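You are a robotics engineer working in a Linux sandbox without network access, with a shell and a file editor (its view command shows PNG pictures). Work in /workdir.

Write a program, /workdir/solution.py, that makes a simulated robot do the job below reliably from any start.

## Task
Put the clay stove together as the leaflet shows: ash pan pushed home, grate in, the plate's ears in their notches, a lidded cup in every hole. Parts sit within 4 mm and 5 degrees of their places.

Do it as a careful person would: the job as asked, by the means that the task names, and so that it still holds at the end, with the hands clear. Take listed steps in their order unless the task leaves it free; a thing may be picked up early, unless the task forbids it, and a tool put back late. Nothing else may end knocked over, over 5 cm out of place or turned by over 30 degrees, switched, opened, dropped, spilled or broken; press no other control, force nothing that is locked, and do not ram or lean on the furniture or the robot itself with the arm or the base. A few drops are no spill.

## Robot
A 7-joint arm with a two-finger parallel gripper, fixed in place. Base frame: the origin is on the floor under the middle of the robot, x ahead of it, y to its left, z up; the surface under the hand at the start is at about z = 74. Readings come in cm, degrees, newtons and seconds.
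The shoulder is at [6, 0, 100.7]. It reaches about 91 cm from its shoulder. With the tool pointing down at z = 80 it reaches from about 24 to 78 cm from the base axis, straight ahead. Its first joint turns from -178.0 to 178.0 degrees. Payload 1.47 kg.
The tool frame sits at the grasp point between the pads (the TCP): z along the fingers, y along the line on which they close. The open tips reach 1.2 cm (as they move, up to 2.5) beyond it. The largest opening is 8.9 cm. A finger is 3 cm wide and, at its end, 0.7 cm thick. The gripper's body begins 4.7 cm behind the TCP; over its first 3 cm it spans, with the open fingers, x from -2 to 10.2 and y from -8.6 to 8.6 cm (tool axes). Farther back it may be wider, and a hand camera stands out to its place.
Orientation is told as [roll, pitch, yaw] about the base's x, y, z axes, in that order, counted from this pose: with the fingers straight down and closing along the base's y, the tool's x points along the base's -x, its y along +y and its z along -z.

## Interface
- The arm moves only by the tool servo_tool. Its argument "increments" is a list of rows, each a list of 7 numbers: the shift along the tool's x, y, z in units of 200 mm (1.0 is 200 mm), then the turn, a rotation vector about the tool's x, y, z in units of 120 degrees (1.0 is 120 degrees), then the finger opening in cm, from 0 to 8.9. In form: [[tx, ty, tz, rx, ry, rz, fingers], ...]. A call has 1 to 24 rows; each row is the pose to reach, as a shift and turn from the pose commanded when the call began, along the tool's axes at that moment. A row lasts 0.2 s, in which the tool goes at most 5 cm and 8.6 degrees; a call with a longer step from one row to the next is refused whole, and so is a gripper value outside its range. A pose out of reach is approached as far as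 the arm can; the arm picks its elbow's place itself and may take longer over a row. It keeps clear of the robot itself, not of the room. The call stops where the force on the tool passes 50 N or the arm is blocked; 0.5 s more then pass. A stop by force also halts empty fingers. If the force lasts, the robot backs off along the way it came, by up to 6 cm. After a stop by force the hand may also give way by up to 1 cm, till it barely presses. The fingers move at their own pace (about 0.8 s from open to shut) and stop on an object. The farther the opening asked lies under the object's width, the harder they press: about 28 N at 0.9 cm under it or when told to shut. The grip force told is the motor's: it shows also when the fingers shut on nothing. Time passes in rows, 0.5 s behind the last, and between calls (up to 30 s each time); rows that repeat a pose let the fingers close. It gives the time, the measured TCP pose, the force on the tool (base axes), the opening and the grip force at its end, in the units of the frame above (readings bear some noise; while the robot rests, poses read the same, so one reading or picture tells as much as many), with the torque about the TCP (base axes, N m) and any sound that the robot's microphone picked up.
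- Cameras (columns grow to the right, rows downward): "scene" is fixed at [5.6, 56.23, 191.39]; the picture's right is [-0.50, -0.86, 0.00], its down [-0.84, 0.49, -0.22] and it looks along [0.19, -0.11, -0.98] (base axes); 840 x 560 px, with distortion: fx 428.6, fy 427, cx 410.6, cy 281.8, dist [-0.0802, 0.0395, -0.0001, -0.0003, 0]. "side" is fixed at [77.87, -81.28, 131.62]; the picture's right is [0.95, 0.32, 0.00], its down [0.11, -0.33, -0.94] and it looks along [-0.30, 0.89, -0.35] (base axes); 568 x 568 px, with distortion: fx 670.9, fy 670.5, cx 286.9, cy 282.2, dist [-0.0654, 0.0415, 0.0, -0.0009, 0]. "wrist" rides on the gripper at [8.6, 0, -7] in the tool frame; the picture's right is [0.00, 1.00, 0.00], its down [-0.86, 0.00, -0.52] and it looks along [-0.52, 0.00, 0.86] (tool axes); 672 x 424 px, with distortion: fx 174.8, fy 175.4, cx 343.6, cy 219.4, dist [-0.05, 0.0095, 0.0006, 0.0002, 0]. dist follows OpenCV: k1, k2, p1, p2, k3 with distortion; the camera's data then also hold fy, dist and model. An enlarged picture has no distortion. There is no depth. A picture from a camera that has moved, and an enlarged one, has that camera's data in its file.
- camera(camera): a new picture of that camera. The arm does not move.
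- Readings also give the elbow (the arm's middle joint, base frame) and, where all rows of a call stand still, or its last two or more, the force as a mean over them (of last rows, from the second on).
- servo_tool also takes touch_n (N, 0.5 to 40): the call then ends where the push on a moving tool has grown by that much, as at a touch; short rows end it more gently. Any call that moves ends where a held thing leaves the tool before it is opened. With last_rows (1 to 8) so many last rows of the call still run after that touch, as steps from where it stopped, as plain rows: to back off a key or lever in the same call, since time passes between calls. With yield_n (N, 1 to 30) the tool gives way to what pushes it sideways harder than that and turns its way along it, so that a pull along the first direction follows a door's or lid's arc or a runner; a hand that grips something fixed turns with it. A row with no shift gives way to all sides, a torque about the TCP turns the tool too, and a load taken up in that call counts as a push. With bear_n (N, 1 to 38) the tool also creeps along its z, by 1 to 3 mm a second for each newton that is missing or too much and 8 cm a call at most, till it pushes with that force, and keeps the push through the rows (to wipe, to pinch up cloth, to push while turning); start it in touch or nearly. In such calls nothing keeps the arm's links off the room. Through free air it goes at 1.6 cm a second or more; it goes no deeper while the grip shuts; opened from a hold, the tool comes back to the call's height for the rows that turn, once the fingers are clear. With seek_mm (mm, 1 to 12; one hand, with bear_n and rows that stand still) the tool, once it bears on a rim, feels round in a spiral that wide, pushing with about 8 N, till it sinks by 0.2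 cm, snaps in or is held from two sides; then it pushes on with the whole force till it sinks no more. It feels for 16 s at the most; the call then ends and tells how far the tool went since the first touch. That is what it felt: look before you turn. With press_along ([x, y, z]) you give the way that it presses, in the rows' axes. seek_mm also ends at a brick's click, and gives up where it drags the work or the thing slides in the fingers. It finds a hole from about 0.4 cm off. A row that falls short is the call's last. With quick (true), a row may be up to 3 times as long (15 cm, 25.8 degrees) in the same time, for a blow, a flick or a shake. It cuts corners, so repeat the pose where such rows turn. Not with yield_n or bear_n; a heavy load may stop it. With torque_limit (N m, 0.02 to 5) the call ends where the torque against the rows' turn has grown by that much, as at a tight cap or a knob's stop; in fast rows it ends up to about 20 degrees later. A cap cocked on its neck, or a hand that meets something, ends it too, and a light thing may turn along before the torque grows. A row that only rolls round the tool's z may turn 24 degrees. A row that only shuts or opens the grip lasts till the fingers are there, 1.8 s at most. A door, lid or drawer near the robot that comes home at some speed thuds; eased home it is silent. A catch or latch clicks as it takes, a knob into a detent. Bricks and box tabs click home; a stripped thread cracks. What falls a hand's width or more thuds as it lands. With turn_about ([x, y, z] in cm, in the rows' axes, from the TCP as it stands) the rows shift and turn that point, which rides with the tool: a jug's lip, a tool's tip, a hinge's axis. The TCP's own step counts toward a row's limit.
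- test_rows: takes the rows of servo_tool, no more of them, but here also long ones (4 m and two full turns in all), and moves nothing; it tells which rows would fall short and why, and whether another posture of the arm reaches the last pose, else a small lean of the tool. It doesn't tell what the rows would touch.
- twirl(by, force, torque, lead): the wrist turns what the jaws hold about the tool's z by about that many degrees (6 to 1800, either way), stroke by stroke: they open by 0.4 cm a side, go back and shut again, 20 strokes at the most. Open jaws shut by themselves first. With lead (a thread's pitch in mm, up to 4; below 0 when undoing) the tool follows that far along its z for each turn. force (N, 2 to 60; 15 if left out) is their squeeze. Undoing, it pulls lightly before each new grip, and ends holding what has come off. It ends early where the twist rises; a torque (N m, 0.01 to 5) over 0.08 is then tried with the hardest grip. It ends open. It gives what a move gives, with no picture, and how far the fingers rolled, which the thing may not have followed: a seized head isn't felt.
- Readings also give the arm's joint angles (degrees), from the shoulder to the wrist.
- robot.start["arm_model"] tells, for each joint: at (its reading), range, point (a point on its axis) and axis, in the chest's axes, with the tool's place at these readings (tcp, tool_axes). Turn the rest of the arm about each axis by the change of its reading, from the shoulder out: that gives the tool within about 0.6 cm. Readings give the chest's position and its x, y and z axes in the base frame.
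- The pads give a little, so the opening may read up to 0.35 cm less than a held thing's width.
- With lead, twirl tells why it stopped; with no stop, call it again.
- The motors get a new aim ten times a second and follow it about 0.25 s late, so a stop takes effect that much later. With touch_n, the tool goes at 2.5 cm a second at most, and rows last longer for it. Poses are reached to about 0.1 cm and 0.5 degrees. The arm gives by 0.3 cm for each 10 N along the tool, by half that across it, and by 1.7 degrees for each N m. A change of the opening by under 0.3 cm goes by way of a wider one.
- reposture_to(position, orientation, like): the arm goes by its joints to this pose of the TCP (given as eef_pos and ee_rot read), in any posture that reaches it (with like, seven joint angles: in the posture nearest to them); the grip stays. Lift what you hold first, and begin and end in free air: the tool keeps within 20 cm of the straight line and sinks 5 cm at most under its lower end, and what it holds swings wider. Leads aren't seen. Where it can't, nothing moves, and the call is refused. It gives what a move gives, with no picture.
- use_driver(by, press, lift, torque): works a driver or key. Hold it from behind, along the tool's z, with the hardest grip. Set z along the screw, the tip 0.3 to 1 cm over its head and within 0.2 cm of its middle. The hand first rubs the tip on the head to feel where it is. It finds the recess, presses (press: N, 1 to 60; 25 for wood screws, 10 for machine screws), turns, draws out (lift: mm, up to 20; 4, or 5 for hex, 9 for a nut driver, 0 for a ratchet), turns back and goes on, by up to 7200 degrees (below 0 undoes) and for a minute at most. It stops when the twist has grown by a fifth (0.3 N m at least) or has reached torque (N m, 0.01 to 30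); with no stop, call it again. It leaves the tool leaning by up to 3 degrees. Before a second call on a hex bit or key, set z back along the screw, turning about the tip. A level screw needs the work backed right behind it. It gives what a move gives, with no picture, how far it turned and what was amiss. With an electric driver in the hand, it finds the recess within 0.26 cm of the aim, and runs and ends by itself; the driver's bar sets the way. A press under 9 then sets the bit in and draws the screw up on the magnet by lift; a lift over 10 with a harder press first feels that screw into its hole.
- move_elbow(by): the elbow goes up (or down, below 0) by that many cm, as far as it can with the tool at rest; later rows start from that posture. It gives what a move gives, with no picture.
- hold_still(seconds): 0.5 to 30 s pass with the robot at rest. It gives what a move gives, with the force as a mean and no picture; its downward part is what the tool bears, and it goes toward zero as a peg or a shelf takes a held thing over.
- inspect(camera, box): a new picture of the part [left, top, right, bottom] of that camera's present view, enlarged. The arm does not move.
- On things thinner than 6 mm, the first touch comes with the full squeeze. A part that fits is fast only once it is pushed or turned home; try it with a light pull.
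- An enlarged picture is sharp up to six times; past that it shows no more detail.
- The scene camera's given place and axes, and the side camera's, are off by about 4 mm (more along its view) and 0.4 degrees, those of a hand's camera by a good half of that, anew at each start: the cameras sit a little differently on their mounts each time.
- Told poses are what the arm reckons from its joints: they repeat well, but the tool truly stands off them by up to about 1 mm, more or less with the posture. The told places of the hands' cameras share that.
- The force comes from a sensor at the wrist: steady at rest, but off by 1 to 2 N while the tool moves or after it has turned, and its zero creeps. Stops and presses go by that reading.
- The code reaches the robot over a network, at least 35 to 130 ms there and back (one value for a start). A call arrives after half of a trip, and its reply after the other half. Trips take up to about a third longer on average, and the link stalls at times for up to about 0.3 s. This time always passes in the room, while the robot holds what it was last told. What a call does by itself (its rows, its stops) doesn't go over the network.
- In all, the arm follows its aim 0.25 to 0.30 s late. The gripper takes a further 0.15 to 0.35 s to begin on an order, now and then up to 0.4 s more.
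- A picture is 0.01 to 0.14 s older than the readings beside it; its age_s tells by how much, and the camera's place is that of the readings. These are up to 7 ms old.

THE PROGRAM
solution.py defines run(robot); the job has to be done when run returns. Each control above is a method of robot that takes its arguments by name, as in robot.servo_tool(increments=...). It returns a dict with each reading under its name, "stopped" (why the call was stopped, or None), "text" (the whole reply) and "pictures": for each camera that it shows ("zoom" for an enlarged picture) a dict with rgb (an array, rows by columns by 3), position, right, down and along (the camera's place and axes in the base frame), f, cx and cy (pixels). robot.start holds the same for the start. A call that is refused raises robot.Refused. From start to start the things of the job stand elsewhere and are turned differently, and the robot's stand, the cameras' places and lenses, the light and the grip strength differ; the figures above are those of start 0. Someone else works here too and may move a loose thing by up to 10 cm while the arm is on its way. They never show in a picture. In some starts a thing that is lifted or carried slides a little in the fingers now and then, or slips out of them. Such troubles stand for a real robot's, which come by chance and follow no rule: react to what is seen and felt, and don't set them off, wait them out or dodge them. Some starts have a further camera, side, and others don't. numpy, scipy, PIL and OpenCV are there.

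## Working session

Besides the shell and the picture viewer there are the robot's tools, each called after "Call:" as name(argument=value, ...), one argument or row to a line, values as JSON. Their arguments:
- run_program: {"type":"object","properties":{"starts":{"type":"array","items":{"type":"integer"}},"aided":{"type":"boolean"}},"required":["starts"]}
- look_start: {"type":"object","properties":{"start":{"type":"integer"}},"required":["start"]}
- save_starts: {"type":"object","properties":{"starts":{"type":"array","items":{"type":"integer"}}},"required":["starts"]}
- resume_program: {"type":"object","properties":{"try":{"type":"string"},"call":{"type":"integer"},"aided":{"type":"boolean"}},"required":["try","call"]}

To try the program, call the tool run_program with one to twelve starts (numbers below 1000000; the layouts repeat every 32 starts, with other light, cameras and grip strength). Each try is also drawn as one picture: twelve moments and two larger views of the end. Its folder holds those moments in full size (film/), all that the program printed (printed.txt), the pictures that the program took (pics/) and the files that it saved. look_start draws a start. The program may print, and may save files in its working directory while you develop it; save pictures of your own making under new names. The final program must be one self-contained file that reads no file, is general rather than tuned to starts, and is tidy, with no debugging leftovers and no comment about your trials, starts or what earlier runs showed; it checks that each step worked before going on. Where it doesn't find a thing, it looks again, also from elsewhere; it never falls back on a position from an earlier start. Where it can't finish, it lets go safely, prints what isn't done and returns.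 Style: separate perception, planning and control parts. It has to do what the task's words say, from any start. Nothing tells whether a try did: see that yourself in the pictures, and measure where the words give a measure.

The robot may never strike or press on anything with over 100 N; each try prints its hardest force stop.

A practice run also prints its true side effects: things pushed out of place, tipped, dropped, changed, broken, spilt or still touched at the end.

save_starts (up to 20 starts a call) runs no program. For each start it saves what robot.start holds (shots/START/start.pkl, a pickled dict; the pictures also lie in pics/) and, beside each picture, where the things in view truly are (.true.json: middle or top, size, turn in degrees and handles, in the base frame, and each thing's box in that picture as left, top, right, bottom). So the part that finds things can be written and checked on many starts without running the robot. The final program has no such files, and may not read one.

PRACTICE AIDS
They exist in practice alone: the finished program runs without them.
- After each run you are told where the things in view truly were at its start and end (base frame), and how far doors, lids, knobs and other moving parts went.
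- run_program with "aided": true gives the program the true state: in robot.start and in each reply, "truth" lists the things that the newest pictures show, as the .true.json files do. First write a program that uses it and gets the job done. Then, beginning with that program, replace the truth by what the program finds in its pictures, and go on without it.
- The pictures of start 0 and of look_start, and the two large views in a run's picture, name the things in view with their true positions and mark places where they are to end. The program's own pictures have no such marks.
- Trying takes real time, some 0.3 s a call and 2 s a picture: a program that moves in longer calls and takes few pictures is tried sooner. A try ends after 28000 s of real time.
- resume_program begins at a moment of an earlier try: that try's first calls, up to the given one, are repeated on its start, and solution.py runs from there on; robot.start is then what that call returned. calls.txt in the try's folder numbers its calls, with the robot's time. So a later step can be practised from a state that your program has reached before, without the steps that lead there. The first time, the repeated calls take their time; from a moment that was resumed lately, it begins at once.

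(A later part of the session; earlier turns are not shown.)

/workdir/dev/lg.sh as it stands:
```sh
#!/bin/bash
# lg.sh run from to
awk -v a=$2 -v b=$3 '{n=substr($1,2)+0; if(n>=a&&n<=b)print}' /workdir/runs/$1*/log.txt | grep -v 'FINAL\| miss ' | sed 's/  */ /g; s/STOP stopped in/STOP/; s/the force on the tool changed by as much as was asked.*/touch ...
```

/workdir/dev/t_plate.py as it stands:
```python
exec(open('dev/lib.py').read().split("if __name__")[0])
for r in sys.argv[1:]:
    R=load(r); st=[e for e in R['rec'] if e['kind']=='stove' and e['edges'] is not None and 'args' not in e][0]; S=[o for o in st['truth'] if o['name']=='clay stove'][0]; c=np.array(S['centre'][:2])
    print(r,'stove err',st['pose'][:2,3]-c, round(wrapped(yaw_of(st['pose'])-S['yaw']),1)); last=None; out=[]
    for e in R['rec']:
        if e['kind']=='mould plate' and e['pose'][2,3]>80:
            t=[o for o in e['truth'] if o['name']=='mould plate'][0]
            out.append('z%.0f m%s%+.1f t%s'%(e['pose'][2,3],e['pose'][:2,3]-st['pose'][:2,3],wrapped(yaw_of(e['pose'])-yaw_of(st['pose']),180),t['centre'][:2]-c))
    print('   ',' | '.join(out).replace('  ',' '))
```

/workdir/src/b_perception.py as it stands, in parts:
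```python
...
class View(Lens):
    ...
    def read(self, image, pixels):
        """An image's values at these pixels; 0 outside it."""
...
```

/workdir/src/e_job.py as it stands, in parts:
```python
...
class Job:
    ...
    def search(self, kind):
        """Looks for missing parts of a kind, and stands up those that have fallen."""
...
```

Call:
run_program(
  starts=[96,101,104,107,108,109,116,120,123,124,127,118],
  aided=true,
)

```text
start 96: the program ran to its end; ended at 592 s after 385 calls; force stops 0; side effects: none; picture: runs/024_start96/film.png
truly, at the start (base frame, cm): clay stove middle [31.8, 46.0, 79.3], turned -45.0 degrees; ash pan middle [-6.6, 62.9, 75.6], turned 21.0 degrees; fire grate middle [7.6, 44.5, 75.7], turned -43.0 degrees; mould plate middle [16.4, 69.9, 76.2], turned -45.0 degrees; clay cake cup middle [63.6, 29.2, 75.2], turned 45.0 degrees; clay cup lid middle [47.4, 57.7, 75.7], turned -153.0 degrees; clay cake cup middle [52.1, 27.5, 75.2], turned -113.0 degrees; clay cup lid middle [40.0, 18.3, 75.7], turned -142.0 degrees; clay cake cup middle [47.7, 12.0, 75.2], turned 48.0 degrees; clay cup lid middle [44.5, 4.1, 75.7], turned 48.0 degrees; clay cake cup middle [43.3, 33.6, 75.2], turned -26.0 degrees; clay cup lid middle [35.8, 11.5, 75.7], turned -136.0 degrees; clay cake cup middle [57.3, 3.6, 75.2], turned 49.0 degrees; clay cup lid middle [18.6, 33.4, 75.7], turned -90.0 degrees; clay cake cup middle [56.0, 18.3, 75.2], turned -65.0 degrees; clay cup lid middle [29.6, 22.6, 75.7], turned -123.0 degrees
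truly, at the end (base frame, cm): clay stove middle [31.8, 46.0, 79.3], turned -45.0 degrees; ash pan middle [27.8, 42.1, 76.2], turned -45.0 degrees; fire grate middle [31.9, 46.0, 80.7], turned -74.0 degrees; mould plate middle [31.9, 46.0, 85.9], turned -45.0 degrees; clay cake cup middle [38.5, 44.3, 85.1], turned 118.0 degrees; clay cup lid middle [36.7, 50.8, 87.4], turned 134.0 degrees; clay cake cup middle [30.1, 52.7, 85.1], turned -26.0 degrees; clay cup lid middle [25.3, 47.8, 87.4], turned -97.0 degrees; clay cake cup middle [33.7, 39.5, 85.1], turned 98.0 degrees; clay cup lid middle [27.0, 41.1, 87.4], turned 110.0 degrees; clay cake cup middle [36.7, 50.8, 85.1], turned -86.0 degrees; clay cup lid middle [33.7, 39.5, 87.4], turned -97.0 degrees; clay cake cup middle [27.1, 41.3, 85.1], turned 150.0 degrees; clay cup lid middle [38.5, 44.4, 87.4], turned -107.0 degrees; clay cake cup middle [25.3, 47.8, 85.1], turned -47.0 degrees; clay cup lid middle [30.1, 52.6, 87.4], turned -107.0 degrees
The stove is put together.

start 101: the program ran to its end; ended at 599 s after 383 calls; force stops 0; side effects: none; picture: runs/024_start101/film.png
truly, at the start (base frame, cm): clay stove middle [55.0, 0.0, 79.3], turned -90.0 degrees; ash pan middle [37.0, 39.7, 75.6], turned -12.0 degrees; fire grate middle [36.7, 14.7, 75.7], turned -94.0 degrees; mould plate middle [59.2, 42.6, 76.2], turned -85.0 degrees; clay cake cup middle [63.4, -20.2, 75.2], turned -62.0 degrees; clay cup lid middle [45.4, -17.8, 75.7], turned -18.0 degrees; clay cake cup middle [64.9, -31.8, 75.2], turned 3.0 degrees; clay cup lid middle [43.5, -25.5, 75.7], turned -90.0 degrees; clay cake cup middle [61.0, -44.5, 75.2], turned -53.0 degrees; clay cup lid middle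 [54.3, -25.3, 75.7], turned -101.0 degrees; clay cake cup middle [42.5, -49.3, 75.2], turned -13.0 degrees; clay cup lid middle [33.2, -29.4, 75.7], turned -63.0 degrees; clay cake cup middle [51.1, -46.0, 75.2], turned -175.0 degrees; clay cup lid middle [35.6, 0.1, 75.7], turned -76.0 degrees; clay cake cup middle [50.6, -35.9, 75.2], turned -4.0 degrees; clay cup lid middle [40.9, -37.6, 75.7], turned -96.0 degrees
truly, at the end (base frame, cm): clay stove middle [55.0, 0.0, 79.3], turned -90.0 degrees; ash pan middle [49.5, 0.1, 76.2], turned -90.0 degrees; fire grate middle [55.1, 0.1, 80.7], turned -124.0 degrees; mould plate middle [55.1, 0.0, 85.9], turned -90.0 degrees; clay cake cup middle [61.8, 0.0, 85.1], turned -46.0 degrees; clay cup lid middle [61.8, -0.1, 87.4], turned -3.0 degrees; clay cake cup middle [58.5, -5.9, 85.1], turned 93.0 degrees; clay cup lid middle [51.7, -5.9, 87.4], turned -64.0 degrees; clay cake cup middle [51.8, -5.9, 85.1], turned -23.0 degrees; clay cup lid middle [58.5, -5.9, 87.4], turned -79.0 degrees; clay cake cup middle [48.3, -0.1, 85.1], turned -31.0 degrees; clay cup lid middle [51.7, 5.9, 87.4], turned -10.0 degrees; clay cake cup middle [51.6, 5.9, 85.1], turned -159.0 degrees; clay cup lid middle [58.5, 5.9, 87.4], turned -7.0 degrees; clay cake cup middle [58.5, 5.9, 85.1], turned -18.0 degrees; clay cup lid middle [48.3, -0.1, 87.4], turned -45.0 degrees
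The stove is put together.

start 104: the program ran to its end; ended at 602 s after 380 calls; force stops 0; side effects: none; picture: runs/024_start104/film.png
truly, at the start (base frame, cm): clay stove middle [51.6, -33.1, 79.3], turned -141.0 degrees; ash pan middle [70.2, 7.5, 75.6], turned -34.0 degrees; fire grate middle [56.2, -5.9, 75.7], turned -140.0 degrees; mould plate middle [87.3, -15.3, 76.2], turned -87.0 degrees; clay cake cup middle [47.1, -54.9, 75.2], turned -159.0 degrees; clay cup lid middle [28.4, -45.1, 75.7], turned -136.0 degrees; clay cake cup middle [36.4, -63.1, 75.2], turned -38.0 degrees; clay cup lid middle [17.6, -41.4, 75.7], turned -155.0 degrees; clay cake cup middle [20.2, -70.8, 75.2], turned 103.0 degrees; clay cup lid middle [36.6, -23.3, 75.7], turned -46.0 degrees; clay cake cup middle [29.8, -28.9, 75.2], turned -148.0 degrees; clay cup lid middle [37.3, -47.3, 75.7], turned -69.0 degrees; clay cake cup middle [7.8, -47.4, 75.2], turned 138.0 degrees; clay cup lid middle [12.6, -54.4, 75.7], turned 176.0 degrees; clay cake cup middle [22.9, -61.5, 75.2], turned -39.0 degrees; clay cup lid middle [21.1, -50.4, 75.7], turned -126.0 degrees
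truly, at the end (base frame, cm): clay stove middle [51.6, -33.1, 79.3], turned -141.0 degrees; ash pan middle [48.1, -28.7, 76.2], turned -140.0 degrees; fire grate middle [51.6, -33.0, 80.7], turned -175.0 degrees; mould plate middle [51.6, -33.0, 85.9], turned -141.0 degrees; clay cake cup middle [58.4, -31.9, 85.1], turned -90.0 degrees; clay cup lid middle [58.3, -31.8, 87.4], turned -112.0 degrees; clay cake cup middle [49.1, -39.3, 85.1], turned 31.0 degrees; clay cup lid middle [54.0, -26.6, 87.4], turned -102.0 degrees; clay cake cup middle [47.3, -27.7, 85.1], turned -142.0 degrees; clay cup lid middle [49.1, -39.2, 87.4], turned -54.0 degrees; clay cake cup middle [55.9, -38.2, 85.1], turned -109.0 degrees; clay cup lid middle [55.9, -38.1, 87.4], turned -14.0 degrees; clay cake cup middle [44.8, -34.1, 85.1], turned -169.0 degrees; clay cup lid middle [47.2, -27.7, 87.4], turned -130.0 degrees; clay cake cup middle [54.1, -26.7, 85.1], turned -15.0 degrees; clay cup lid middle [44.8, -34.0, 87.4], turned -86.0 degrees
The stove is put together.

start 107: the program ran to its end; ended at 732 s after 447 calls; force stops 0; side effects: none; picture: runs/024_start107/film.png
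truly, at the start (base frame, cm): clay stove middle [45.3, 40.9, 79.3], turned -44.0 degrees; ash pan middle [16.0, 56.4, 75.6], turned 64.0 degrees; fire grate middle [29.8, 26.7, 75.7], turned -136.0 degrees; mould plate middle [33.8, 73.2, 76.2], turned 140.0 degrees; clay cake cup middle [68.0, 34.4, 75.2], turned 42.0 degrees; clay cup lid middle [73.7, 25.6, 75.7], turned -97.0 degrees; clay cake cup middle [75.4, 3.2, 75.2], turned 178.0 degrees; clay cup lid middle [43.3, 12.7, 75.7], turned -51.0 degrees; clay cake cup middle [66.6, -2.1, 75.2], turned 43.0 degrees; clay cup lid middle [60.5, 11.9, 75.7], turned 18.0 degrees; clay cake cup middle [59.9, 27.1, 75.2], turned -52.0 degrees; clay cup lid middle [53.9, 17.6, 75.7], turned 74.0 degrees; clay cake cup middle [67.8, 17.1, 75.2], turned -157.0 degrees; clay cup lid middle [56.4, 1.5, 75.7], turned -13.0 degrees; clay cake cup middle [89.1, 12.3, 75.2], turned -144.0 degrees; clay cup lid middle [36.5, 16.9, 75.7], turned 141.0 degrees
truly, at the end (base frame, cm): clay stove middle [45.3, 40.9, 79.3], turned -44.0 degrees; ash pan middle [41.5, 37.0, 76.2], turned -44.0 degrees; fire grate middle [45.4, 41.0, 80.7], turned 178.0 degrees; mould plate middle [45.5, 40.8, 85.9], turned 137.0 degrees; clay cake cup middle [52.2, 39.4, 85.1], turned 89.0 degrees; clay cup lid middle [38.9, 42.3, 87.4], turned -64.0 degrees; clay cake cup middle [38.9, 42.3, 85.1], turned -134.0 degrees; clay cup lid middle [43.5, 47.3, 87.4], turned -17.0 degrees; clay cake cup middle [47.5, 34.2, 85.1], turned 90.0 degrees; clay cup lid middle [47.4, 34.2, 87.4], turned 49.0 degrees; clay cake cup middle [50.1, 45.8, 85.1], turned -11.0 degrees; clay cup lid middle [50.1, 45.8, 87.4], turned 101.0 degrees; clay cake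 cup middle [43.5, 47.3, 85.1], turned 175.0 degrees; clay cup lid middle [40.8, 35.7, 87.4], turned 34.0 degrees; clay cake cup middle [40.8, 35.8, 85.1], turned 76.0 degrees; clay cup lid middle [52.1, 39.4, 87.4], turned 155.0 degrees
cups: the arm did not arrive: out of reach
cups: the cup does not stand as expected
The stove is put together.

start 108: the program ran to its end; ended at 691 s after 448 calls; force stops 0; side effects: none; picture: runs/024_start108/film.png
truly, at the start (base frame, cm): clay stove middle [38.0, 48.4, 79.3], turned -47.0 degrees; ash pan middle [-3.0, 75.2, 75.6], turned -131.0 degrees; fire grate middle [10.0, 58.2, 75.7], turned 132.0 degrees; mould plate middle [24.9, 76.5, 76.2], turned 39.0 degrees; clay cake cup middle [31.1, 28.9, 75.2], turned -62.0 degrees; clay cup lid middle [41.6, 14.1, 75.7], turned -122.0 degrees; clay cake cup middle [57.1, 39.5, 75.2], turned -168.0 degrees; clay cup lid middle [67.9, 31.6, 75.7], turned 151.0 degrees; clay cake cup middle [69.1, 4.2, 75.2], turned -49.0 degrees; clay cup lid middle [73.2, 11.5, 75.7], turned 78.0 degrees; clay cake cup middle [46.7, 25.9, 75.2], turned 164.0 degrees; clay cup lid middle [18.0, 40.8, 75.7], turned 22.0 degrees; clay cake cup middle [34.9, 21.2, 75.2], turned 53.0 degrees; clay cup lid middle [50.6, 11.3, 75.7], turned 54.0 degrees; clay cake cup middle [61.4, 18.4, 75.2], turned -54.0 degrees; clay cup lid middle [60.5, -0.5, 75.7], turned -167.0 degrees
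truly, at the end (base frame, cm): clay stove middle [38.0, 48.4, 79.3], turned -47.0 degrees; ash pan middle [33.9, 44.7, 76.2], turned -47.0 degrees; fire grate middle [38.1, 48.5, 80.7], turned 112.0 degrees; mould plate middle [38.0, 48.4, 85.9], turned -47.0 degrees; clay cake cup middle [44.5, 46.5, 85.1], turned -79.0 degrees; clay cup lid middle [36.4, 55.0, 87.4], turned -79.0 degrees; clay cake cup middle [43.1, 53.0, 85.1], turned -156.0 degrees; clay cup lid middle [44.5, 46.4, 87.4], turned 166.0 degrees; clay cake cup middle [33.0, 43.8, 85.1], turned 55.0 degrees; clay cup lid middle [39.5, 41.7, 87.4], turned 124.0 degrees; clay cake cup middle [36.5, 55.0, 85.1], turned -108.0 degrees; clay cup lid middle [43.0, 53.0, 87.4], turned 6.0 degrees; clay cake cup middle [31.5, 50.4, 85.1], turned 66.0 degrees; clay cup lid middle [31.5, 50.3, 87.4], turned 99.0 degrees; clay cake cup middle [39.5, 41.7, 85.1], turned -27.0 degrees; clay cup lid middle [33.0, 43.8, 87.4], turned -108.0 degrees
grate: the arm did not arrive: stopped in row 12: the held thing left the tool
lids: the arm did not arrive: stopped in row 10: the held thing left the tool
The stove is put together.

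start 109: the program ran to its end; ended at 589 s after 380 calls; force stops 0; side effects: none; picture: runs/024_start109/film.png
truly, at the start (base frame, cm): clay stove middle [45.7, 38.8, 79.3], turned -38.0 degrees; ash pan middle [9.0, 66.1, 75.6], turned -137.0 degrees; fire grate middle [20.8, 50.3, 75.7], turned 133.0 degrees; mould plate middle [35.1, 71.7, 76.2], turned 143.0 degrees; clay cake cup middle [63.8, 28.3, 75.2], turned -48.0 degrees; clay cup lid middle [48.6, 15.9, 75.7], turned -143.0 degrees; clay cake cup middle [72.9, 22.8, 75.2], turned -35.0 degrees; clay cup lid middle [71.7, 11.6, 75.7], turned 156.0 degrees; clay cake cup middle [80.5, 18.7, 75.2], turned -37.0 degrees; clay cup lid middle [61.2, 12.9, 75.7], turned 139.0 degrees; clay cake cup middle [56.9, 24.5, 75.2], turned -39.0 degrees; clay cup lid middle [38.6, 8.8, 75.7], turned 154.0 degrees; clay cake cup middle [67.1, 0.7, 75.2], turned 94.0 degrees; clay cup lid middle [30.1, 26.7, 75.7], turned -53.0 degrees; clay cake cup middle [81.9, 7.7, 75.2], turned 36.0 degrees; clay cup lid middle [53.3, 4.4, 75.7], turned -67.0 degrees
truly, at the end (base frame, cm): clay stove middle [45.7, 38.8, 79.3], turned -38.0 degrees; ash pan middle [42.2, 34.5, 76.2], turned -38.0 degrees; fire grate middle [45.7, 38.9, 80.7], turned 110.0 degrees; mould plate middle [45.8, 38.9, 85.9], turned 142.0 degrees; clay cake cup middle [52.5, 38.0, 85.1], turned -58.0 degrees; clay cup lid middle [52.5, 37.9, 87.4], turned -122.0 degrees; clay cake cup middle [43.3, 45.2, 85.1], turned -56.0 degrees; clay cup lid middle [41.6, 33.5, 87.4], turned -167.0 degrees; clay cake cup middle [48.4, 32.6, 85.1], turned -2.0 degrees; clay cup lid middle [43.2, 45.3, 87.4], turned 178.0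 degrees; clay cake cup middle [50.1, 44.3, 85.1], turned 70.0 degrees; clay cup lid middle [48.4, 32.6, 87.4], turned 174.0 degrees; clay cake cup middle [39.1, 39.9, 85.1], turned 143.0 degrees; clay cup lid middle [50.1, 44.3, 87.4], turned -89.0 degrees; clay cake cup middle [41.6, 33.6, 85.1], turned -23.0 degrees; clay cup lid middle [39.0, 40.0, 87.4], turned -28.0 degrees
The stove is put together.

start 116: the program ran to its end; ended at 690 s after 421 calls; force stops 0; side effects: none; picture: runs/024_start116/film.png
truly, at the start (base frame, cm): clay stove middle [55.0, 20.0, 79.3], turned -90.0 degrees; ash pan middle [41.1, 59.3, 75.6], turned -12.0 degrees; fire grate middle [42.7, 37.7, 75.7], turned -91.0 degrees; mould plate middle [65.3, 56.8, 76.2], turned -7.0 degrees; clay cake cup middle [65.4, 2.8, 75.2], turned -110.0 degrees; clay cup lid middle [50.0, -14.2, 75.7], turned 5.0 degrees; clay cake cup middle [57.0, -4.3, 75.2], turned -88.0 degrees; clay cup lid middle [34.5, 9.8, 75.7], turned -15.0 degrees; clay cake cup middle [63.0, -18.5, 75.2], turned -84.0 degrees; clay cup lid middle [46.1, -4.7, 75.7], turned 41.0 degrees; clay cake cup middle [47.2, -27.3, 75.2], turned -150.0 degrees; clay cup lid middle [33.2, -3.4, 75.7], turned 86.0 degrees; clay cake cup middle [45.1, 3.6, 75.2], turned 91.0 degrees; clay cup lid middle [58.5, -27.4, 75.7], turned -23.0 degrees; clay cake cup middle [33.7, -11.9, 75.2], turned 7.0 degrees; clay cup lid middle [35.1, -25.8, 75.7], turned -12.0 degrees
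truly, at the end (base frame, cm): clay stove middle [55.0, 20.0, 79.3], turned -90.0 degrees; ash pan middle [49.5, 20.0, 76.2], turned -90.0 degrees; fire grate middle [55.0, 20.0, 80.7], turned -120.0 degrees; mould plate middle [55.0, 20.1, 85.9], turned -90.0 degrees; clay cake cup middle [58.5, 25.9, 85.1], turned -5.0 degrees; clay cup lid middle [51.7, 25.9, 87.4], turned 52.0 degrees; clay cake cup middle [58.5, 14.2, 85.1], turned -31.0 degrees; clay cup lid middle [61.8, 20.0, 87.4], turned 0.0 degrees; clay cake cup middle [51.7, 14.2, 85.1], turned -40.0 degrees; clay cup lid middle [58.5, 25.9, 87.4], turned 72.0 degrees; clay cake cup middle [48.3, 20.1, 85.1], turned -45.0 degrees; clay cup lid middle [58.5, 14.2, 87.4], turned 116.0 degrees; clay cake cup middle [61.9, 20.0, 85.1], turned -143.0 degrees; clay cup lid middle [51.6, 14.1, 87.4], turned 26.0 degrees; clay cake cup middle [51.7, 26.0, 85.1], turned 37.0 degrees; clay cup lid middle [48.3, 20.1, 87.4], turned 67.0 degrees
cups: the cup does not sit properly
The stove is put together.

start 120: the program ran to its end; ended at 639 s after 413 calls; force stops 0; side effects: none; picture: runs/024_start120/film.png
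truly, at the start (base frame, cm): clay stove middle [42.5, -12.8, 79.3], turned -84.0 degrees; ash pan middle [29.1, 31.3, 75.6], turned 159.0 degrees; fire grate middle [29.8, 7.4, 75.7], turned -80.0 degrees; mould plate middle [60.6, 28.2, 76.2], turned -106.0 degrees; clay cake cup middle [42.9, -32.8, 75.2], turned -93.0 degrees; clay cup lid middle [34.1, -32.3, 75.7], turned 114.0 degrees; clay cake cup middle [52.5, -37.9, 75.2], turned -94.0 degrees; clay cup lid middle [31.7, -57.4, 75.7], turned 38.0 degrees; clay cake cup middle [52.5, -50.4, 75.2], turned 10.0 degrees; clay cup lid middle [22.3, -31.1, 75.7], turned 21.0 degrees; clay cake cup middle [24.1, -7.1, 75.2], turned -84.0 degrees; clay cup lid middle [23.1, -22.0, 75.7], turned -141.0 degrees; clay cake cup middle [25.7, -39.5, 75.2], turned -75.0 degrees; clay cup lid middle [23.0, -49.7, 75.7], turned -107.0 degrees; clay cake cup middle [39.7, -43.6, 75.2], turned -99.0 degrees; clay cup lid middle [42.8, -55.1, 75.7], turned 149.0 degrees
truly, at the end (base frame, cm): clay stove middle [42.5, -12.8, 79.3], turned -84.0 degrees; ash pan middle [37.1, -13.3, 76.2], turned -84.0 degrees; fire grate middle [42.5, -12.8, 80.7], turned -119.0 degrees; mould plate middle [42.6, -12.9, 85.9], turned -84.0 degrees; clay cake cup middle [49.3, -12.1, 85.1], turned -57.0 degrees; clay cup lid middle [49.4, -12.1, 87.4], turned 151.0 degrees; clay cake cup middle [45.4, -6.7, 85.1], turned -103.0 degrees; clay cup lid middle [35.9, -13.6, 87.4], turned 74.0 degrees; clay cake cup middle [35.9, -13.6, 85.1], turned -15.0 degrees; clay cup lid middle [46.5, -18.3, 87.4], turned 60.0 degrees; clay cake cup middle [46.5, -18.3, 85.1], turned 102.0 degrees; clay cup lid middle [45.4, -6.6, 87.4], turned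 -107.0 degrees; clay cake cup middle [38.7, -7.4, 85.1], turned -23.0 degrees; clay cup lid middle [39.8, -19.1, 87.4], turned -71.0 degrees; clay cake cup middle [39.8, -19.1, 85.1], turned -48.0 degrees; clay cup lid middle [38.7, -7.4, 87.4], turned -162.0 degrees
cups: the cup does not stand as expected
The stove is put together.

start 123: the program ran to its end; ended at 641 s after 397 calls; force stops 0; side effects: none; picture: runs/024_start123/film.png
truly, at the start (base frame, cm): clay stove middle [56.6, 3.7, 79.3], turned -90.0 degrees; ash pan middle [44.9, 38.0, 75.6], turned -4.0 degrees; fire grate middle [36.6, 13.3, 75.7], turned -92.0 degrees; mould plate middle [75.1, 31.2, 76.2], turned 4.0 degrees; clay cake cup middle [61.8, -16.6, 75.2], turned -174.0 degrees; clay cup lid middle [49.3, -36.9, 75.7], turned 158.0 degrees; clay cake cup middle [49.5, -47.9, 75.2], turned 41.0 degrees; clay cup lid middle [50.4, -27.8, 75.7], turned -78.0 degrees; clay cake cup middle [60.2, -37.7, 75.2], turned -156.0 degrees; clay cup lid middle [39.3, -10.8, 75.7], turned 15.0 degrees; clay cake cup middle [59.4, -24.9, 75.2], turned -121.0 degrees; clay cup lid middle [35.4, -36.6, 75.7], turned -6.0 degrees; clay cake cup middle [48.8, -15.6, 75.2], turned 46.0 degrees; clay cup lid middle [36.2, 1.4, 75.7], turned -89.0 degrees; clay cake cup middle [32.8, -19.6, 75.2], turned -118.0 degrees; clay cup lid middle [63.3, -50.4, 75.7], turned 77.0 degrees
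truly, at the end (base frame, cm): clay stove middle [56.6, 3.7, 79.3], turned -90.0 degrees; ash pan middle [51.1, 3.8, 76.2], turned -89.0 degrees; fire grate middle [56.7, 3.8, 80.7], turned -121.0 degrees; mould plate middle [56.6, 3.8, 85.9], turned -89.0 degrees; clay cake cup middle [60.0, 9.7, 85.1], turned 173.0 degrees; clay cup lid middle [53.2, 9.7, 87.4], turned -153.0 degrees; clay cake cup middle [49.8, 3.8, 85.1], turned 162.0 degrees; clay cup lid middle [60.1, -2.0, 87.4], turned -43.0 degrees; clay cake cup middle [53.3, -2.1, 85.1], turned -125.0 degrees; clay cup lid middle [63.5, 4.0, 87.4], turned 38.0 degrees; clay cake cup middle [60.2, -2.1, 85.1], turned -45.0 degrees; clay cup lid middle [53.4, -2.1, 87.4], turned 43.0 degrees; clay cake cup middle [63.5, 3.9, 85.1], turned 61.0 degrees; clay cup lid middle [60.0, 9.6, 87.4], turned -40.0 degrees; clay cake cup middle [53.2, 9.7, 85.1], turned -75.0 degrees; clay cup lid middle [49.9, 3.8, 87.4], turned 126.0 degrees
The stove is put together.

start 124: the program ran to its end; ended at 642 s after 399 calls; force stops 0; side effects: none; picture: runs/024_start124/film.png
truly, at the start (base frame, cm): clay stove middle [50.8, 3.5, 79.3], turned -93.0 degrees; ash pan middle [30.1, 39.4, 75.6], turned 10.0 degrees; fire grate middle [31.8, 20.6, 75.7], turned -92.0 degrees; mould plate middle [56.6, 39.4, 76.2], turned -73.0 degrees; clay cake cup middle [37.3, -26.8, 75.2], turned -174.0 degrees; clay cup lid middle [27.9, -8.1, 75.7], turned 86.0 degrees; clay cake cup middle [59.9, -24.2, 75.2], turned -98.0 degrees; clay cup lid middle [59.3, -15.3, 75.7], turned -76.0 degrees; clay cake cup middle [55.0, -41.8, 75.2], turned 0.0 degrees; clay cup lid middle [34.8, -41.1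, 75.7], turned 82.0 degrees; clay cake cup middle [45.3, -15.1, 75.2], turned -71.0 degrees; clay cup lid middle [28.9, -0.1, 75.7], turned -66.0 degrees; clay cake cup middle [47.5, -24.9, 75.2], turned -90.0 degrees; clay cup lid middle [29.3, -19.0, 75.7], turned 98.0 degrees; clay cake cup middle [44.7, -40.9, 75.2], turned -103.0 degrees; clay cup lid middle [28.7, -32.0, 75.7], turned 131.0 degrees
truly, at the end (base frame, cm): clay stove middle [50.8, 3.5, 79.3], turned -93.0 degrees; ash pan middle [45.3, 3.9, 76.2], turned -92.0 degrees; fire grate middle [50.9, 3.5, 80.7], turned -124.0 degrees; mould plate middle [50.9, 3.6, 85.9], turned -93.0 degrees; clay cake cup middle [47.7, 9.6, 85.1], turned -136.0 degrees; clay cup lid middle [53.9, -2.4, 87.4], turned 106.0 degrees; clay cake cup middle [54.0, -2.5, 85.1], turned 12.0 degrees; clay cup lid middle [57.7, 3.2, 87.4], turned -58.0 degrees; clay cake cup middle [44.0, 4.0, 85.1], turned 107.0 degrees; clay cup lid middle [44.0, 4.1, 87.4], turned 150.0 degrees; clay cake cup middle [57.7, 3.2, 85.1], turned -64.0 degrees; clay cup lid middle [54.5, 9.4, 87.4], turned -29.0 degrees; clay cake cup middle [54.5, 9.4, 85.1], turned 24.0 degrees; clay cup lid middle [47.8, 9.6, 87.4], turned 154.0 degrees; clay cake cup middle [47.2, -2.1, 85.1], turned -50.0 degrees; clay cup lid middle [47.0, -2.1, 87.4], turned -171.0 degrees
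cups: the arm did not arrive: stopped in row 7: the held thing left the tool
The stove is put together.

start 127: the program ran to its end; ended at 628 s after 403 calls; force stops 0; side effects: none; picture: runs/024_start127/film.png
truly, at the start (base frame, cm): clay stove middle [50.0, 20.0, 79.3], turned -90.0 degrees; ash pan middle [31.7, 63.2, 75.6], turned -25.0 degrees; fire grate middle [33.6, 38.7, 75.7], turned -94.0 degrees; mould plate middle [56.1, 47.8, 76.2], turned -174.0 degrees; clay cake cup middle [56.2, 1.8, 75.2], turned 19.0 degrees; clay cup lid middle [29.1, -27.2, 75.7], turned -70.0 degrees; clay cake cup middle [47.0, 3.7, 75.2], turned 86.0 degrees; clay cup lid middle [39.4, -7.7, 75.7], turned 1.0 degrees; clay cake cup middle [59.7, -29.6, 75.2], turned -54.0 degrees; clay cup lid middle [59.8, -13.5, 75.7], turned -92.0 degrees; clay cake cup middle [49.5, -25.2, 75.2], turned 154.0 degrees; clay cup lid middle [30.3, 26.4, 75.7], turned 123.0 degrees; clay cake cup middle [31.3, 7.2, 75.2], turned 141.0 degrees; clay cup lid middle [31.7, -4.0, 75.7], turned 166.0 degrees; clay cake cup middle [46.0, -15.7, 75.2], turned -150.0 degrees; clay cup lid middle [47.6, -6.4, 75.7], turned 118.0 degrees
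truly, at the end (base frame, cm): clay stove middle [50.0, 20.0, 79.3], turned -90.0 degrees; ash pan middle [44.5, 20.0, 76.2], turned -90.0 degrees; fire grate middle [50.1, 20.1, 80.7], turned -124.0 degrees; mould plate middle [50.0, 20.1, 85.9], turned 90.0 degrees; clay cake cup middle [53.4, 26.0, 85.1], turned 124.0 degrees; clay cup lid middle [43.2, 20.1, 87.4], turned 3.0 degrees; clay cake cup middle [56.9, 20.1, 85.1], turned -170.0 degrees; clay cup lid middle [53.4, 26.0, 87.4], turned 48.0 degrees; clay cake cup middle [43.2, 20.0, 85.1], turned 52.0 degrees; clay cup lid middle [46.7, 14.2, 87.4], turned -54.0 degrees; clay cake cup middle [46.7, 14.1, 85.1], turned -161.0 degrees; clay cup lid middle [46.7, 26.0, 87.4], turned 112.0 degrees; clay cake cup middle [53.3, 14.2, 85.1], turned -149.0 degrees; clay cup lid middle [53.3, 14.2, 87.4], turned -160.0 degrees; clay cake cup middle [46.7, 25.9, 85.1], turned -119.0 degrees; clay cup lid middle [56.8, 20.1, 87.4], turned 143.0 degrees
cups: the arm did not arrive: stopped in row 8: the held thing left the tool
The stove is put together.

start 118: the program ran to its end; ended at 606 s after 377 calls; force stops 0; side effects: none; picture: runs/024_start118/film.png
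truly, at the start (base frame, cm): clay stove middle [49.7, 21.1, 79.3], turned -90.0 degrees; ash pan middle [34.1, 61.5, 75.6], turned 2.0 degrees; fire grate middle [29.7, 34.6, 75.7], turned 0.0 degrees; mould plate middle [60.6, 52.7, 76.2], turned 24.0 degrees; clay cake cup middle [52.4, -3.5, 75.2], turned -147.0 degrees; clay cup lid middle [40.5, 3.9, 75.7], turned -64.0 degrees; clay cake cup middle [59.0, -28.6, 75.2], turned 138.0 degrees; clay cup lid middle [40.8, -4.8, 75.7], turned -109.0 degrees; clay cake cup middle [47.5, -17.5, 75.2], turned 89.0 degrees; clay cup lid middle [37.8, -15.3, 75.7], turned -85.0 degrees; clay cake cup middle [31.8, 8.4, 75.2], turned -63.0 degrees; clay cup lid middle [30.0, 19.4, 75.7], turned -101.0 degrees; clay cake cup middle [59.4, -16.7, 75.2], turned 64.0 degrees; clay cup lid middle [29.8, -4.0, 75.7], turned 134.0 degrees; clay cake cup middle [41.3, -28.7, 75.2], turned 45.0 degrees; clay cup lid middle [30.1, -15.2, 75.7], turned 161.0 degrees
truly, at the end (base frame, cm): clay stove middle [49.7, 21.1, 79.3], turned -90.0 degrees; ash pan middle [44.2, 21.2, 76.2], turned -90.0 degrees; fire grate middle [49.8, 21.2, 80.7], turned -30.0 degrees; mould plate middle [49.8, 21.1, 85.9], turned 90.0 degrees; clay cake cup middle [53.3, 27.0, 85.1], turned -72.0 degrees; clay cup lid middle [56.5, 21.0, 87.4], turned -49.0 degrees; clay cake cup middle [43.0, 21.1, 85.1], turned -117.0 degrees; clay cup lid middle [53.3, 15.2, 87.4], turned -79.0 degrees; clay cake cup middle [53.3, 15.2, 85.1], turned 164.0 degrees; clay cup lid middle [46.5, 15.1, 87.4], turned -39.0 degrees; clay cake cup middle [56.6, 21.0, 85.1], turned -47.0 degrees; clay cup lid middle [53.4, 27.1, 87.4], turned -126.0 degrees; clay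 cake cup middle [46.5, 27.1, 85.1], turned 94.0 degrees; clay cup lid middle [46.5, 27.1, 87.4], turned 179.0 degrees; clay cake cup middle [46.4, 15.1, 85.1], turned 104.0 degrees; clay cup lid middle [43.0, 21.1, 87.4], turned -139.0 degrees
The stove is put together.
```

```bash
cd /workdir; python3 dev/sum.py 024 | cut -c1-150
```

```text
== 024_start101 ['[383 598]  END real 893 cpu 31 pics 102']
   final 15 0 [] [0.1, 0.14, 0.1, 0.2, 0.14]
== 024_start104 ['[380 602]  END real 842 cpu 31 pics 102']
   final 15 0 [] [0.13, 0.1, 0.1, 0.18, 0.29]
== 024_start107 ['[447 732]  END real 984 cpu 43 pics 117']
   [245 418] SETBACK out of reach
   [257 433] SETBACK the cup does not stand as expected
   [273 459] SILHOUETTE pic 267 270 273 cup [41. 35.7 84.03] tilt 1 share 0.98 cpu 2 err [-0. -0.03 0.13] dyaw 0.0 true tilt 0
   final 15 0 [] [0.05, 0.14, 0.22, 0.37, 0.39]
== 024_start108 ['[448 691]  END real 912 cpu 34 pics 118']
   [108 196] SETBACK stopped in row 12: the held thing left the tool
   [388 602] SETBACK stopped in row 10: the held thing left the tool
   final 15 0 [] [0.09, 0.14, 0, 0.13, 0.09]
== 024_start109 ['[380 589]  END real 895 cpu 34 pics 102']
   final 15 0 [] [0.12, 0.1, 0.14, 0.25, 0.26]
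== 024_start116 ['[421 690]  END real 957 cpu 37 pics 112']
   [208 352] SETBACK the cup does not sit properly
   [224 378] SILHOUETTE pic 218 221 224 cup [51.82 14.15 84.1 ] tilt 4 share 0.99 cpu 2 err [ 0.04 -0.03 -0. ] dyaw 0.0 true tilt 4
   final 15 0 [] [0, 0, 0.1, 0.15, 0.14]
== 024_start118 ['[377 606]  END real 863 cpu 29 pics 102']
   final 15 0 [] [0.1, 0.14, 0.1, 0.23, 0.32]
== 024_start120 ['[413 639]  END real 934 cpu 33 pics 111']
   [157 276] SETBACK the cup does not stand as expected
   final 15 0 [] [0.11, 0, 0.14, 0.22, 0.22]
== 024_start123 ['[397 641]  END real 923 cpu 30 pics 105']
   final 15 0 [] [0.1, 0.14, 0.1, 0.22, 0.32]
== 024_start124 ['[399 642]  END real 944 cpu 34 pics 107']
   [121 226] SETBACK stopped in row 7: the held thing left the tool
   final 15 0 [] [0.11, 0.1, 0.14, 0.2, 0.24]
== 024_start127 ['[403 628]  END real 932 cpu 37 pics 107']
   [121 214] SETBACK stopped in row 8: the held thing left the tool
   final 15 0 [] [0, 0.14, 0.1, 0.14, 0.15]
== 024_start96 ['[385 592]  END real 856 cpu 32 pics 104']
   final 15 0 [] [0.11, 0.1, 0.1, 0.16, 0.21]
```

```bash
cd /workdir; dev/lg.sh 024_start107 235 258 260 | grep -v "held \[\|world pic" | cut -c1-250; python3 dev/t_plate.py 024_start107 | cut -c1-600; n=$(grep -m1 "> fit_plate" runs/024_start107/log.txt | sed 's/\[\([0-9]*\).*/\1/'); dev/lg.sh 024_start107 $((n+9)) $((n+20)) 200
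```

```text
[235 401] . servo 1 [88.44,12.16,77.88] [-0.4,37.8,-164.9] F [0.0,0.3,-0.6] w 5.32 q [2,72,12,52,-8,20,-7] 
[235 401] > insert mould plate[45.39 40.88 83.76]
[236 407] . servo 22 [44.41,35.38,93.82] [0.2,37.9,-137.0] F [0.0,0.2,-1.0] w 5.24 q [20,-4,24,144,10,2,-8] 
[237 408] . servo 3 [40.25,35.47,91.34] [0.2,37.8,-134.5] F [-0.1,-0.9,-1.1] w 5.24 q [27,-5,22,151,18,-4,-13] 
[239 409] measure pic 239 cup [40.74 35.97 87.43] yaw 31.8 tilt 1.6 share 0.76 moved [ 0.04 0. -0.02] err [0.02 0.05 0.03] dyaw 0.0 true tilt 1
[240 409] measure pic 240 mould plate [45.37 40.87 83.76] yaw 136.2 tilt 0.0 share 0.60 moved [-0.01 -0.01 0. ] err [-0.03 -0.03 0.06] dyaw 0.2 true tilt 0
[241 410] . servo 3 [40.26,35.59,91.37] [-0.6,36.3,-135.5] F [-0.1,0.4,-0.6] w 5.24 q [25,-5,24,150,16,-1,-11] 
[242 412] . servo 7 4 [40.28,35.47,89.19] [-0.7,36.3,-135.5] F [0.1,-0.5,-0.2] w 5.24 q [21,-2,27,151,10,-6,-7] 
[243 415] . servo 14 8 [40.69,35.3,87.89] [-1.3,36.0,-136.6] F [-8.8,4.1,2.2] w 5.24 q [38,1,13,150,26,-8,-20] STOP row 10: touch
[243 415] CHANGED e cup [38.9,42.3,85.1] yaw -134.0 tilt 0 z [83.9,86.3]
[243 415] CHANGED e cup [47.5,34.2,85.1] yaw 90.0 tilt 0 z [83.9,86.3]
[244 417] . servo 1 [40.67,35.31,87.9] [-1.3,36.0,-136.6] F [0.0,0.0,0.0] w 6.77 q [38,1,13,150,26,-8,-20] 
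[244 417] CHANGED e cup [41.0,35.7,85.1] yaw -120.0 tilt 0 z [83.9,86.3]
[245 418] . servo 5 [40.67,35.31,87.9] [-1.3,36.0,-136.6] F [-0.2,0.0,0.1] w 6.77 q [38,1,13,150,26,-8,-20] {'out of reach,approached as far as the arm can': "row 1 (row 1: the arm can't take that pose from this posture; short by 0.7 cm and 1.0 degre
[245 418] SETBACK the arm did not arrive: out of reach
[245 418] > recover
[245 418] > free_hand
[246 419] . servo 1 [40.67,35.31,87.9] [-1.3,36.0,-136.6] F [-0.1,0.1,-0.4] w 8.07 q [38,1,13,150,26,-8,-20] 
[247 421] . servo 6 [40.71,35.26,94.05] [-1.3,36.0,-136.6] F [0.1,-0.2,-0.3] w 8.07 q [43,-9,3,148,3,5,-1] 
[250 424] . servo 8 [45.38,40.99,100.64] [0.0,0.0,-133.9] F [0.0,0.3,0.4] w 8.87 q [42,18,5,87,-2,75,1] 
[252 426] measure pic 252 stove [45.28 40.96 74. ] yaw -43.4 tilt 0.0 share 0.85 moved [-0.02 0.04 -0.01] err [-0.02 0.06 -0. ] dyaw 0.6 true tilt 0
[252 426] > fit_cups
[252 426] > seat_all cup
[252 426] > seat cup mould plate[45.39 40.88 83.76]
[252 426] > pick cup[41.04 35.71 83.97]
[253 432] . servo 15 [41.15,35.71,92.38] [-0.2,-0.1,135.5] F [0.3,0.4,-0.4] w 6.77 q [48,8,-3,114,1,57,90] 
[256 433] measure pic 256 cup [41.04 35.71 83.97] yaw 30.5 tilt 0.8 share 0.00 moved [0. 0. 0.] err [0.06 0. 0.07] dyaw 0.0 true tilt 0
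[257 433] SETBACK the cup does not stand as expected
[257 433] > recover
[257 433] > free_hand
[258 435] . servo 1 [41.14,35.69,92.37] [-0.1,-0.1,135.5] F [-0.3,-0.1,0.0] w 8.07 q [48,8,-3,114,1,57,90] 
024_start107 stove err [0.   0.03] 0.3
    z87 m[-0.13 -0.03]+0.1 t[-0.2 0. ] | z84 m[ 0.08 -0.04]+0.0 t[0.1 0. ] | z84 m[ 0.11 -0.07]-0.0 t[0.1 0. ] | z84 m[ 0.17 -0.02]-0.1 t[0.1 0. ] | z84 m[ 0.1 -0.02]+0.1 t[0.1 0. ] | z84 m[ 0.16 -0.05]-0.1 t[0.1 0. ] | z84 m[ 0.13 -0.01]+0.2 t[0.1 0. ] | z84 m[ 0.07 -0.06]-0.2 t[0.1 0. ] | z84 m[ 0.19 -0.15]+0.9 t[ 0.2 -0.1]
[107 209] . servo 9 6 [33.54,72.72,78.6] [0.0,30.1,-115.0] F [0.2,0.3,0.0] w 5.0 q [67,58,4,72,-13,21,14] 
[108 210] . servo 1 [33.55,72.71,78.6] [-0.2,29.6,-115.1] F [0.4,-0.8,0.1] w 2.12 q [67,58,4,71,-12,22,13] 
[108 210] > insert
[109 215] . servo 17 [44.88,40.37,91.82] [0.3,29.9,-118.1] F [0.1,0.1,-6.2] w 2.12 q [23,7,23,130,20,16,-34] 
[109 215] held [ 0.32 0.53 -2.42] yaw 136.0 tilt 1 [87.0,91.8]
[111 216] measure pic 111 mould plate [45.17 40.9 87.34] yaw 136.4 tilt 0.6 share 0.90 moved [0.02 0.02 0.07] err [ 0.05 -0.01 0.04] dyaw 0.4 true tilt 1
[112 217] . servo 3 [45.02,40.41,91.73] [-0.5,29.4,-119.0] F [0.2,-0.1,-5.9] w 2.12 q [23,7,22,129,19,17,-33] 
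[112 217] held [ 0.28 0.49 -2.43] yaw 136.0 tilt 0 [87.1,91.6]
[113 219] . servo 7 4 [45.03,40.43,89.62] [0.1,29.3,-118.2] F [-0.3,0.3,-5.7] w 2.12 q [24,10,22,130,19,14,-34] 
[113 219] held [ 0.27 0.47 -2.42] yaw 136.0 tilt 0 [84.9,89.5]
[114 222] . servo 14 8 [45.13,40.37,88.32] [0.1,29.8,-118.3] F [-0.8,-0.8,-0.9] w 2.12 q [23,12,23,131,20,11,-36] STOP row 13: touch
[114 222] held [ 0.27 0.43 -2.42] yaw 136.0 tilt 0 [83.7,88.1]
[115 224] . servo 1 [45.14,40.38,88.32] [0.1,29.7,-118.3] F [0.2,0.0,0.1] w 5.0 q [23,12,23,130,20,11,-36] 
[116 227] . servo 9 [45.13,40.36,100.62] [0.1,29.7,-118.4] F [0.2,-0.1,0.0] w 5.0 q [22,-1,22,123,18,31,-30] 
[118 228] measure pic 118 mould plate [45.39 40.88 83.73] yaw 136.4 tilt 0.3 share 0.80 moved [-0.05 -0.02 -0.08] err [-0.01 -0.03 0.03] dyaw 0.4 true tilt 0
[118 228] > fit_cups
[118 228] > seat_all cup
[118 228] > seat cup mould plate[45.39 40.88 83.76]
[118 228] > pick cup[59.93 27.15 74. ]
```

```bash
cd /workdir; cat > dev/t_ins.py <<'E'
import sys,glob,re,numpy as np
np.set_printoptions(precision=3,suppress=True,linewidth=170)
num=lambda s:np.array(re.findall(r'-?\d+\.?\d*',s),float)
rows={}
for pat in sys.argv[1:]:
  for d in sorted(glob.glob(f'runs/{pat}*')):
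    L=open(d+'/log.txt').read().split('\n')
    stove=[num(re.findall(r'\[(.*?)\]',l)[3]) for l in L if 'calibrate' in l][-1]
    for i,l in enumerate(L):
        if '> insert' not in l: continue
        P=[];kind=None;held=None
        for m in L[i+1:i+40]:
            if 'SETBACK' in m: break
            g=re.search(r'measure pic \d+ ([a-z ]+) \[(.*?)\]',m)
            if g and kind is None: kind=g[1]; held=num(g[2]); P=P[-1:]
            g=re.search(r'\. servo (\d+) (\d*) \[(.*?)\] \[(.*?)\] F \[(.*?)\].* q \[(.*?)\]',m)
            if g:
                P.append((num(g[3]),num(g[4]),num(g[6]),num(g[5])))
                if g[1]=='1': break
        if len(P)!=5: continue
        r=P[0][0][:2]-[6,0]; r/=np.linalg.norm(r); M=np.array([r,[-r[1],r[0]]])
        ref=P[1][0][:2] if kind in('cup','lid') else P[0][0][:2]+stove[:2]-held[:2]
        rows.setdefault(kind,[]).append(np.r_[np.concatenate([M@(p[0][:2]-ref) for p in P[1:]]),P[3][2][[1,2,5]],P[3][1][1]])
for k,r in rows.items():
    r=np.array(r); print(k,len(r)); print(' mean',r.mean(0)[:8]); print(' sd  ',r.std(0)[:8])
    o=np.argsort(-np.hypot(r[:,4],r[:,5]))[:4]; print(r[o])
E
python3 dev/t_ins.py 020 021 024
```

```text
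grate 24
 mean [ 0.002  0.038 -0.007  0.027  0.043  0.034  0.015  0.037]
 sd   [0.05  0.051 0.046 0.041 0.037 0.047 0.045 0.047]
[[ -0.042   0.007   0.051   0.049   0.048   0.121  -0.022   0.132  27.     -3.     48.      0.1  ]
 [  0.019   0.076  -0.042   0.056   0.122   0.003  -0.034   0.012  38.     19.     57.     -0.7  ]
 [ -0.052   0.026   0.066  -0.029   0.064  -0.102   0.072  -0.096  30.    -16.     50.      0.1  ]
 [ -0.052   0.031   0.018   0.037   0.072   0.07    0.007   0.086  18.     -3.     44.     -0.2  ]]
mould plate 24
 mean [0.016 0.006 0.026 0.013 0.043 0.032 0.059 0.033]
 sd   [0.053 0.043 0.048 0.054 0.045 0.051 0.04  0.057]
[[  0.025   0.053  -0.009   0.139  -0.089   0.097   0.011   0.092  19.     49.     -4.     38.2  ]
 [ -0.002  -0.036   0.029  -0.03    0.084   0.095   0.097   0.091  31.    -65.     17.     38.2  ]
 [  0.014  -0.      0.035   0.006   0.062  -0.107   0.076  -0.108  12.     23.     11.     29.8  ]
 [  0.07   -0.006  -0.013   0.034   0.096   0.06    0.098   0.07    3.     -5.     48.     -0.3  ]]
cup 137
 mean [ 0.     0.    -0.013  0.001  0.054  0.002  0.009  0.002]
 sd   [0.    0.    0.067 0.071 0.057 0.071 0.075 0.077]
[[ 0.     0.    -0.072 -0.098  0.09  -0.511  0.083 -0.489  1.    13.    -8.    36.   ]
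 [ 0.     0.     0.165  0.045  0.195  0.054  0.181  0.057 18.     6.    52.     0.3  ]
 [ 0.     0.    -0.166  0.227 -0.036  0.19  -0.036  0.19   6.    21.    48.     0.2  ]
 [ 0.     0.     0.072  0.008  0.178  0.005  0.178  0.005  4.     8.    35.     9.6  ]]
lid 155
 mean [ 0.     0.    -0.005  0.001  0.061  0.006  0.009  0.009]
 sd   [0.    0.    0.068 0.07  0.066 0.063 0.073 0.063]
[[ 0.     0.     0.068  0.1    0.183  0.123  0.06   0.095 28.    -7.    63.    -0.6  ]
 [ 0.     0.     0.02   0.03   0.22   0.01   0.09   0.02  17.     2.    50.     5.1  ]
 [ 0.     0.     0.147  0.037  0.199  0.069  0.199  0.069 20.    50.    57.    -0.2  ]
 [ 0.     0.     0.086  0.002  0.193 -0.072  0.097  0.018 20.    -5.    57.     0.2  ]]
```

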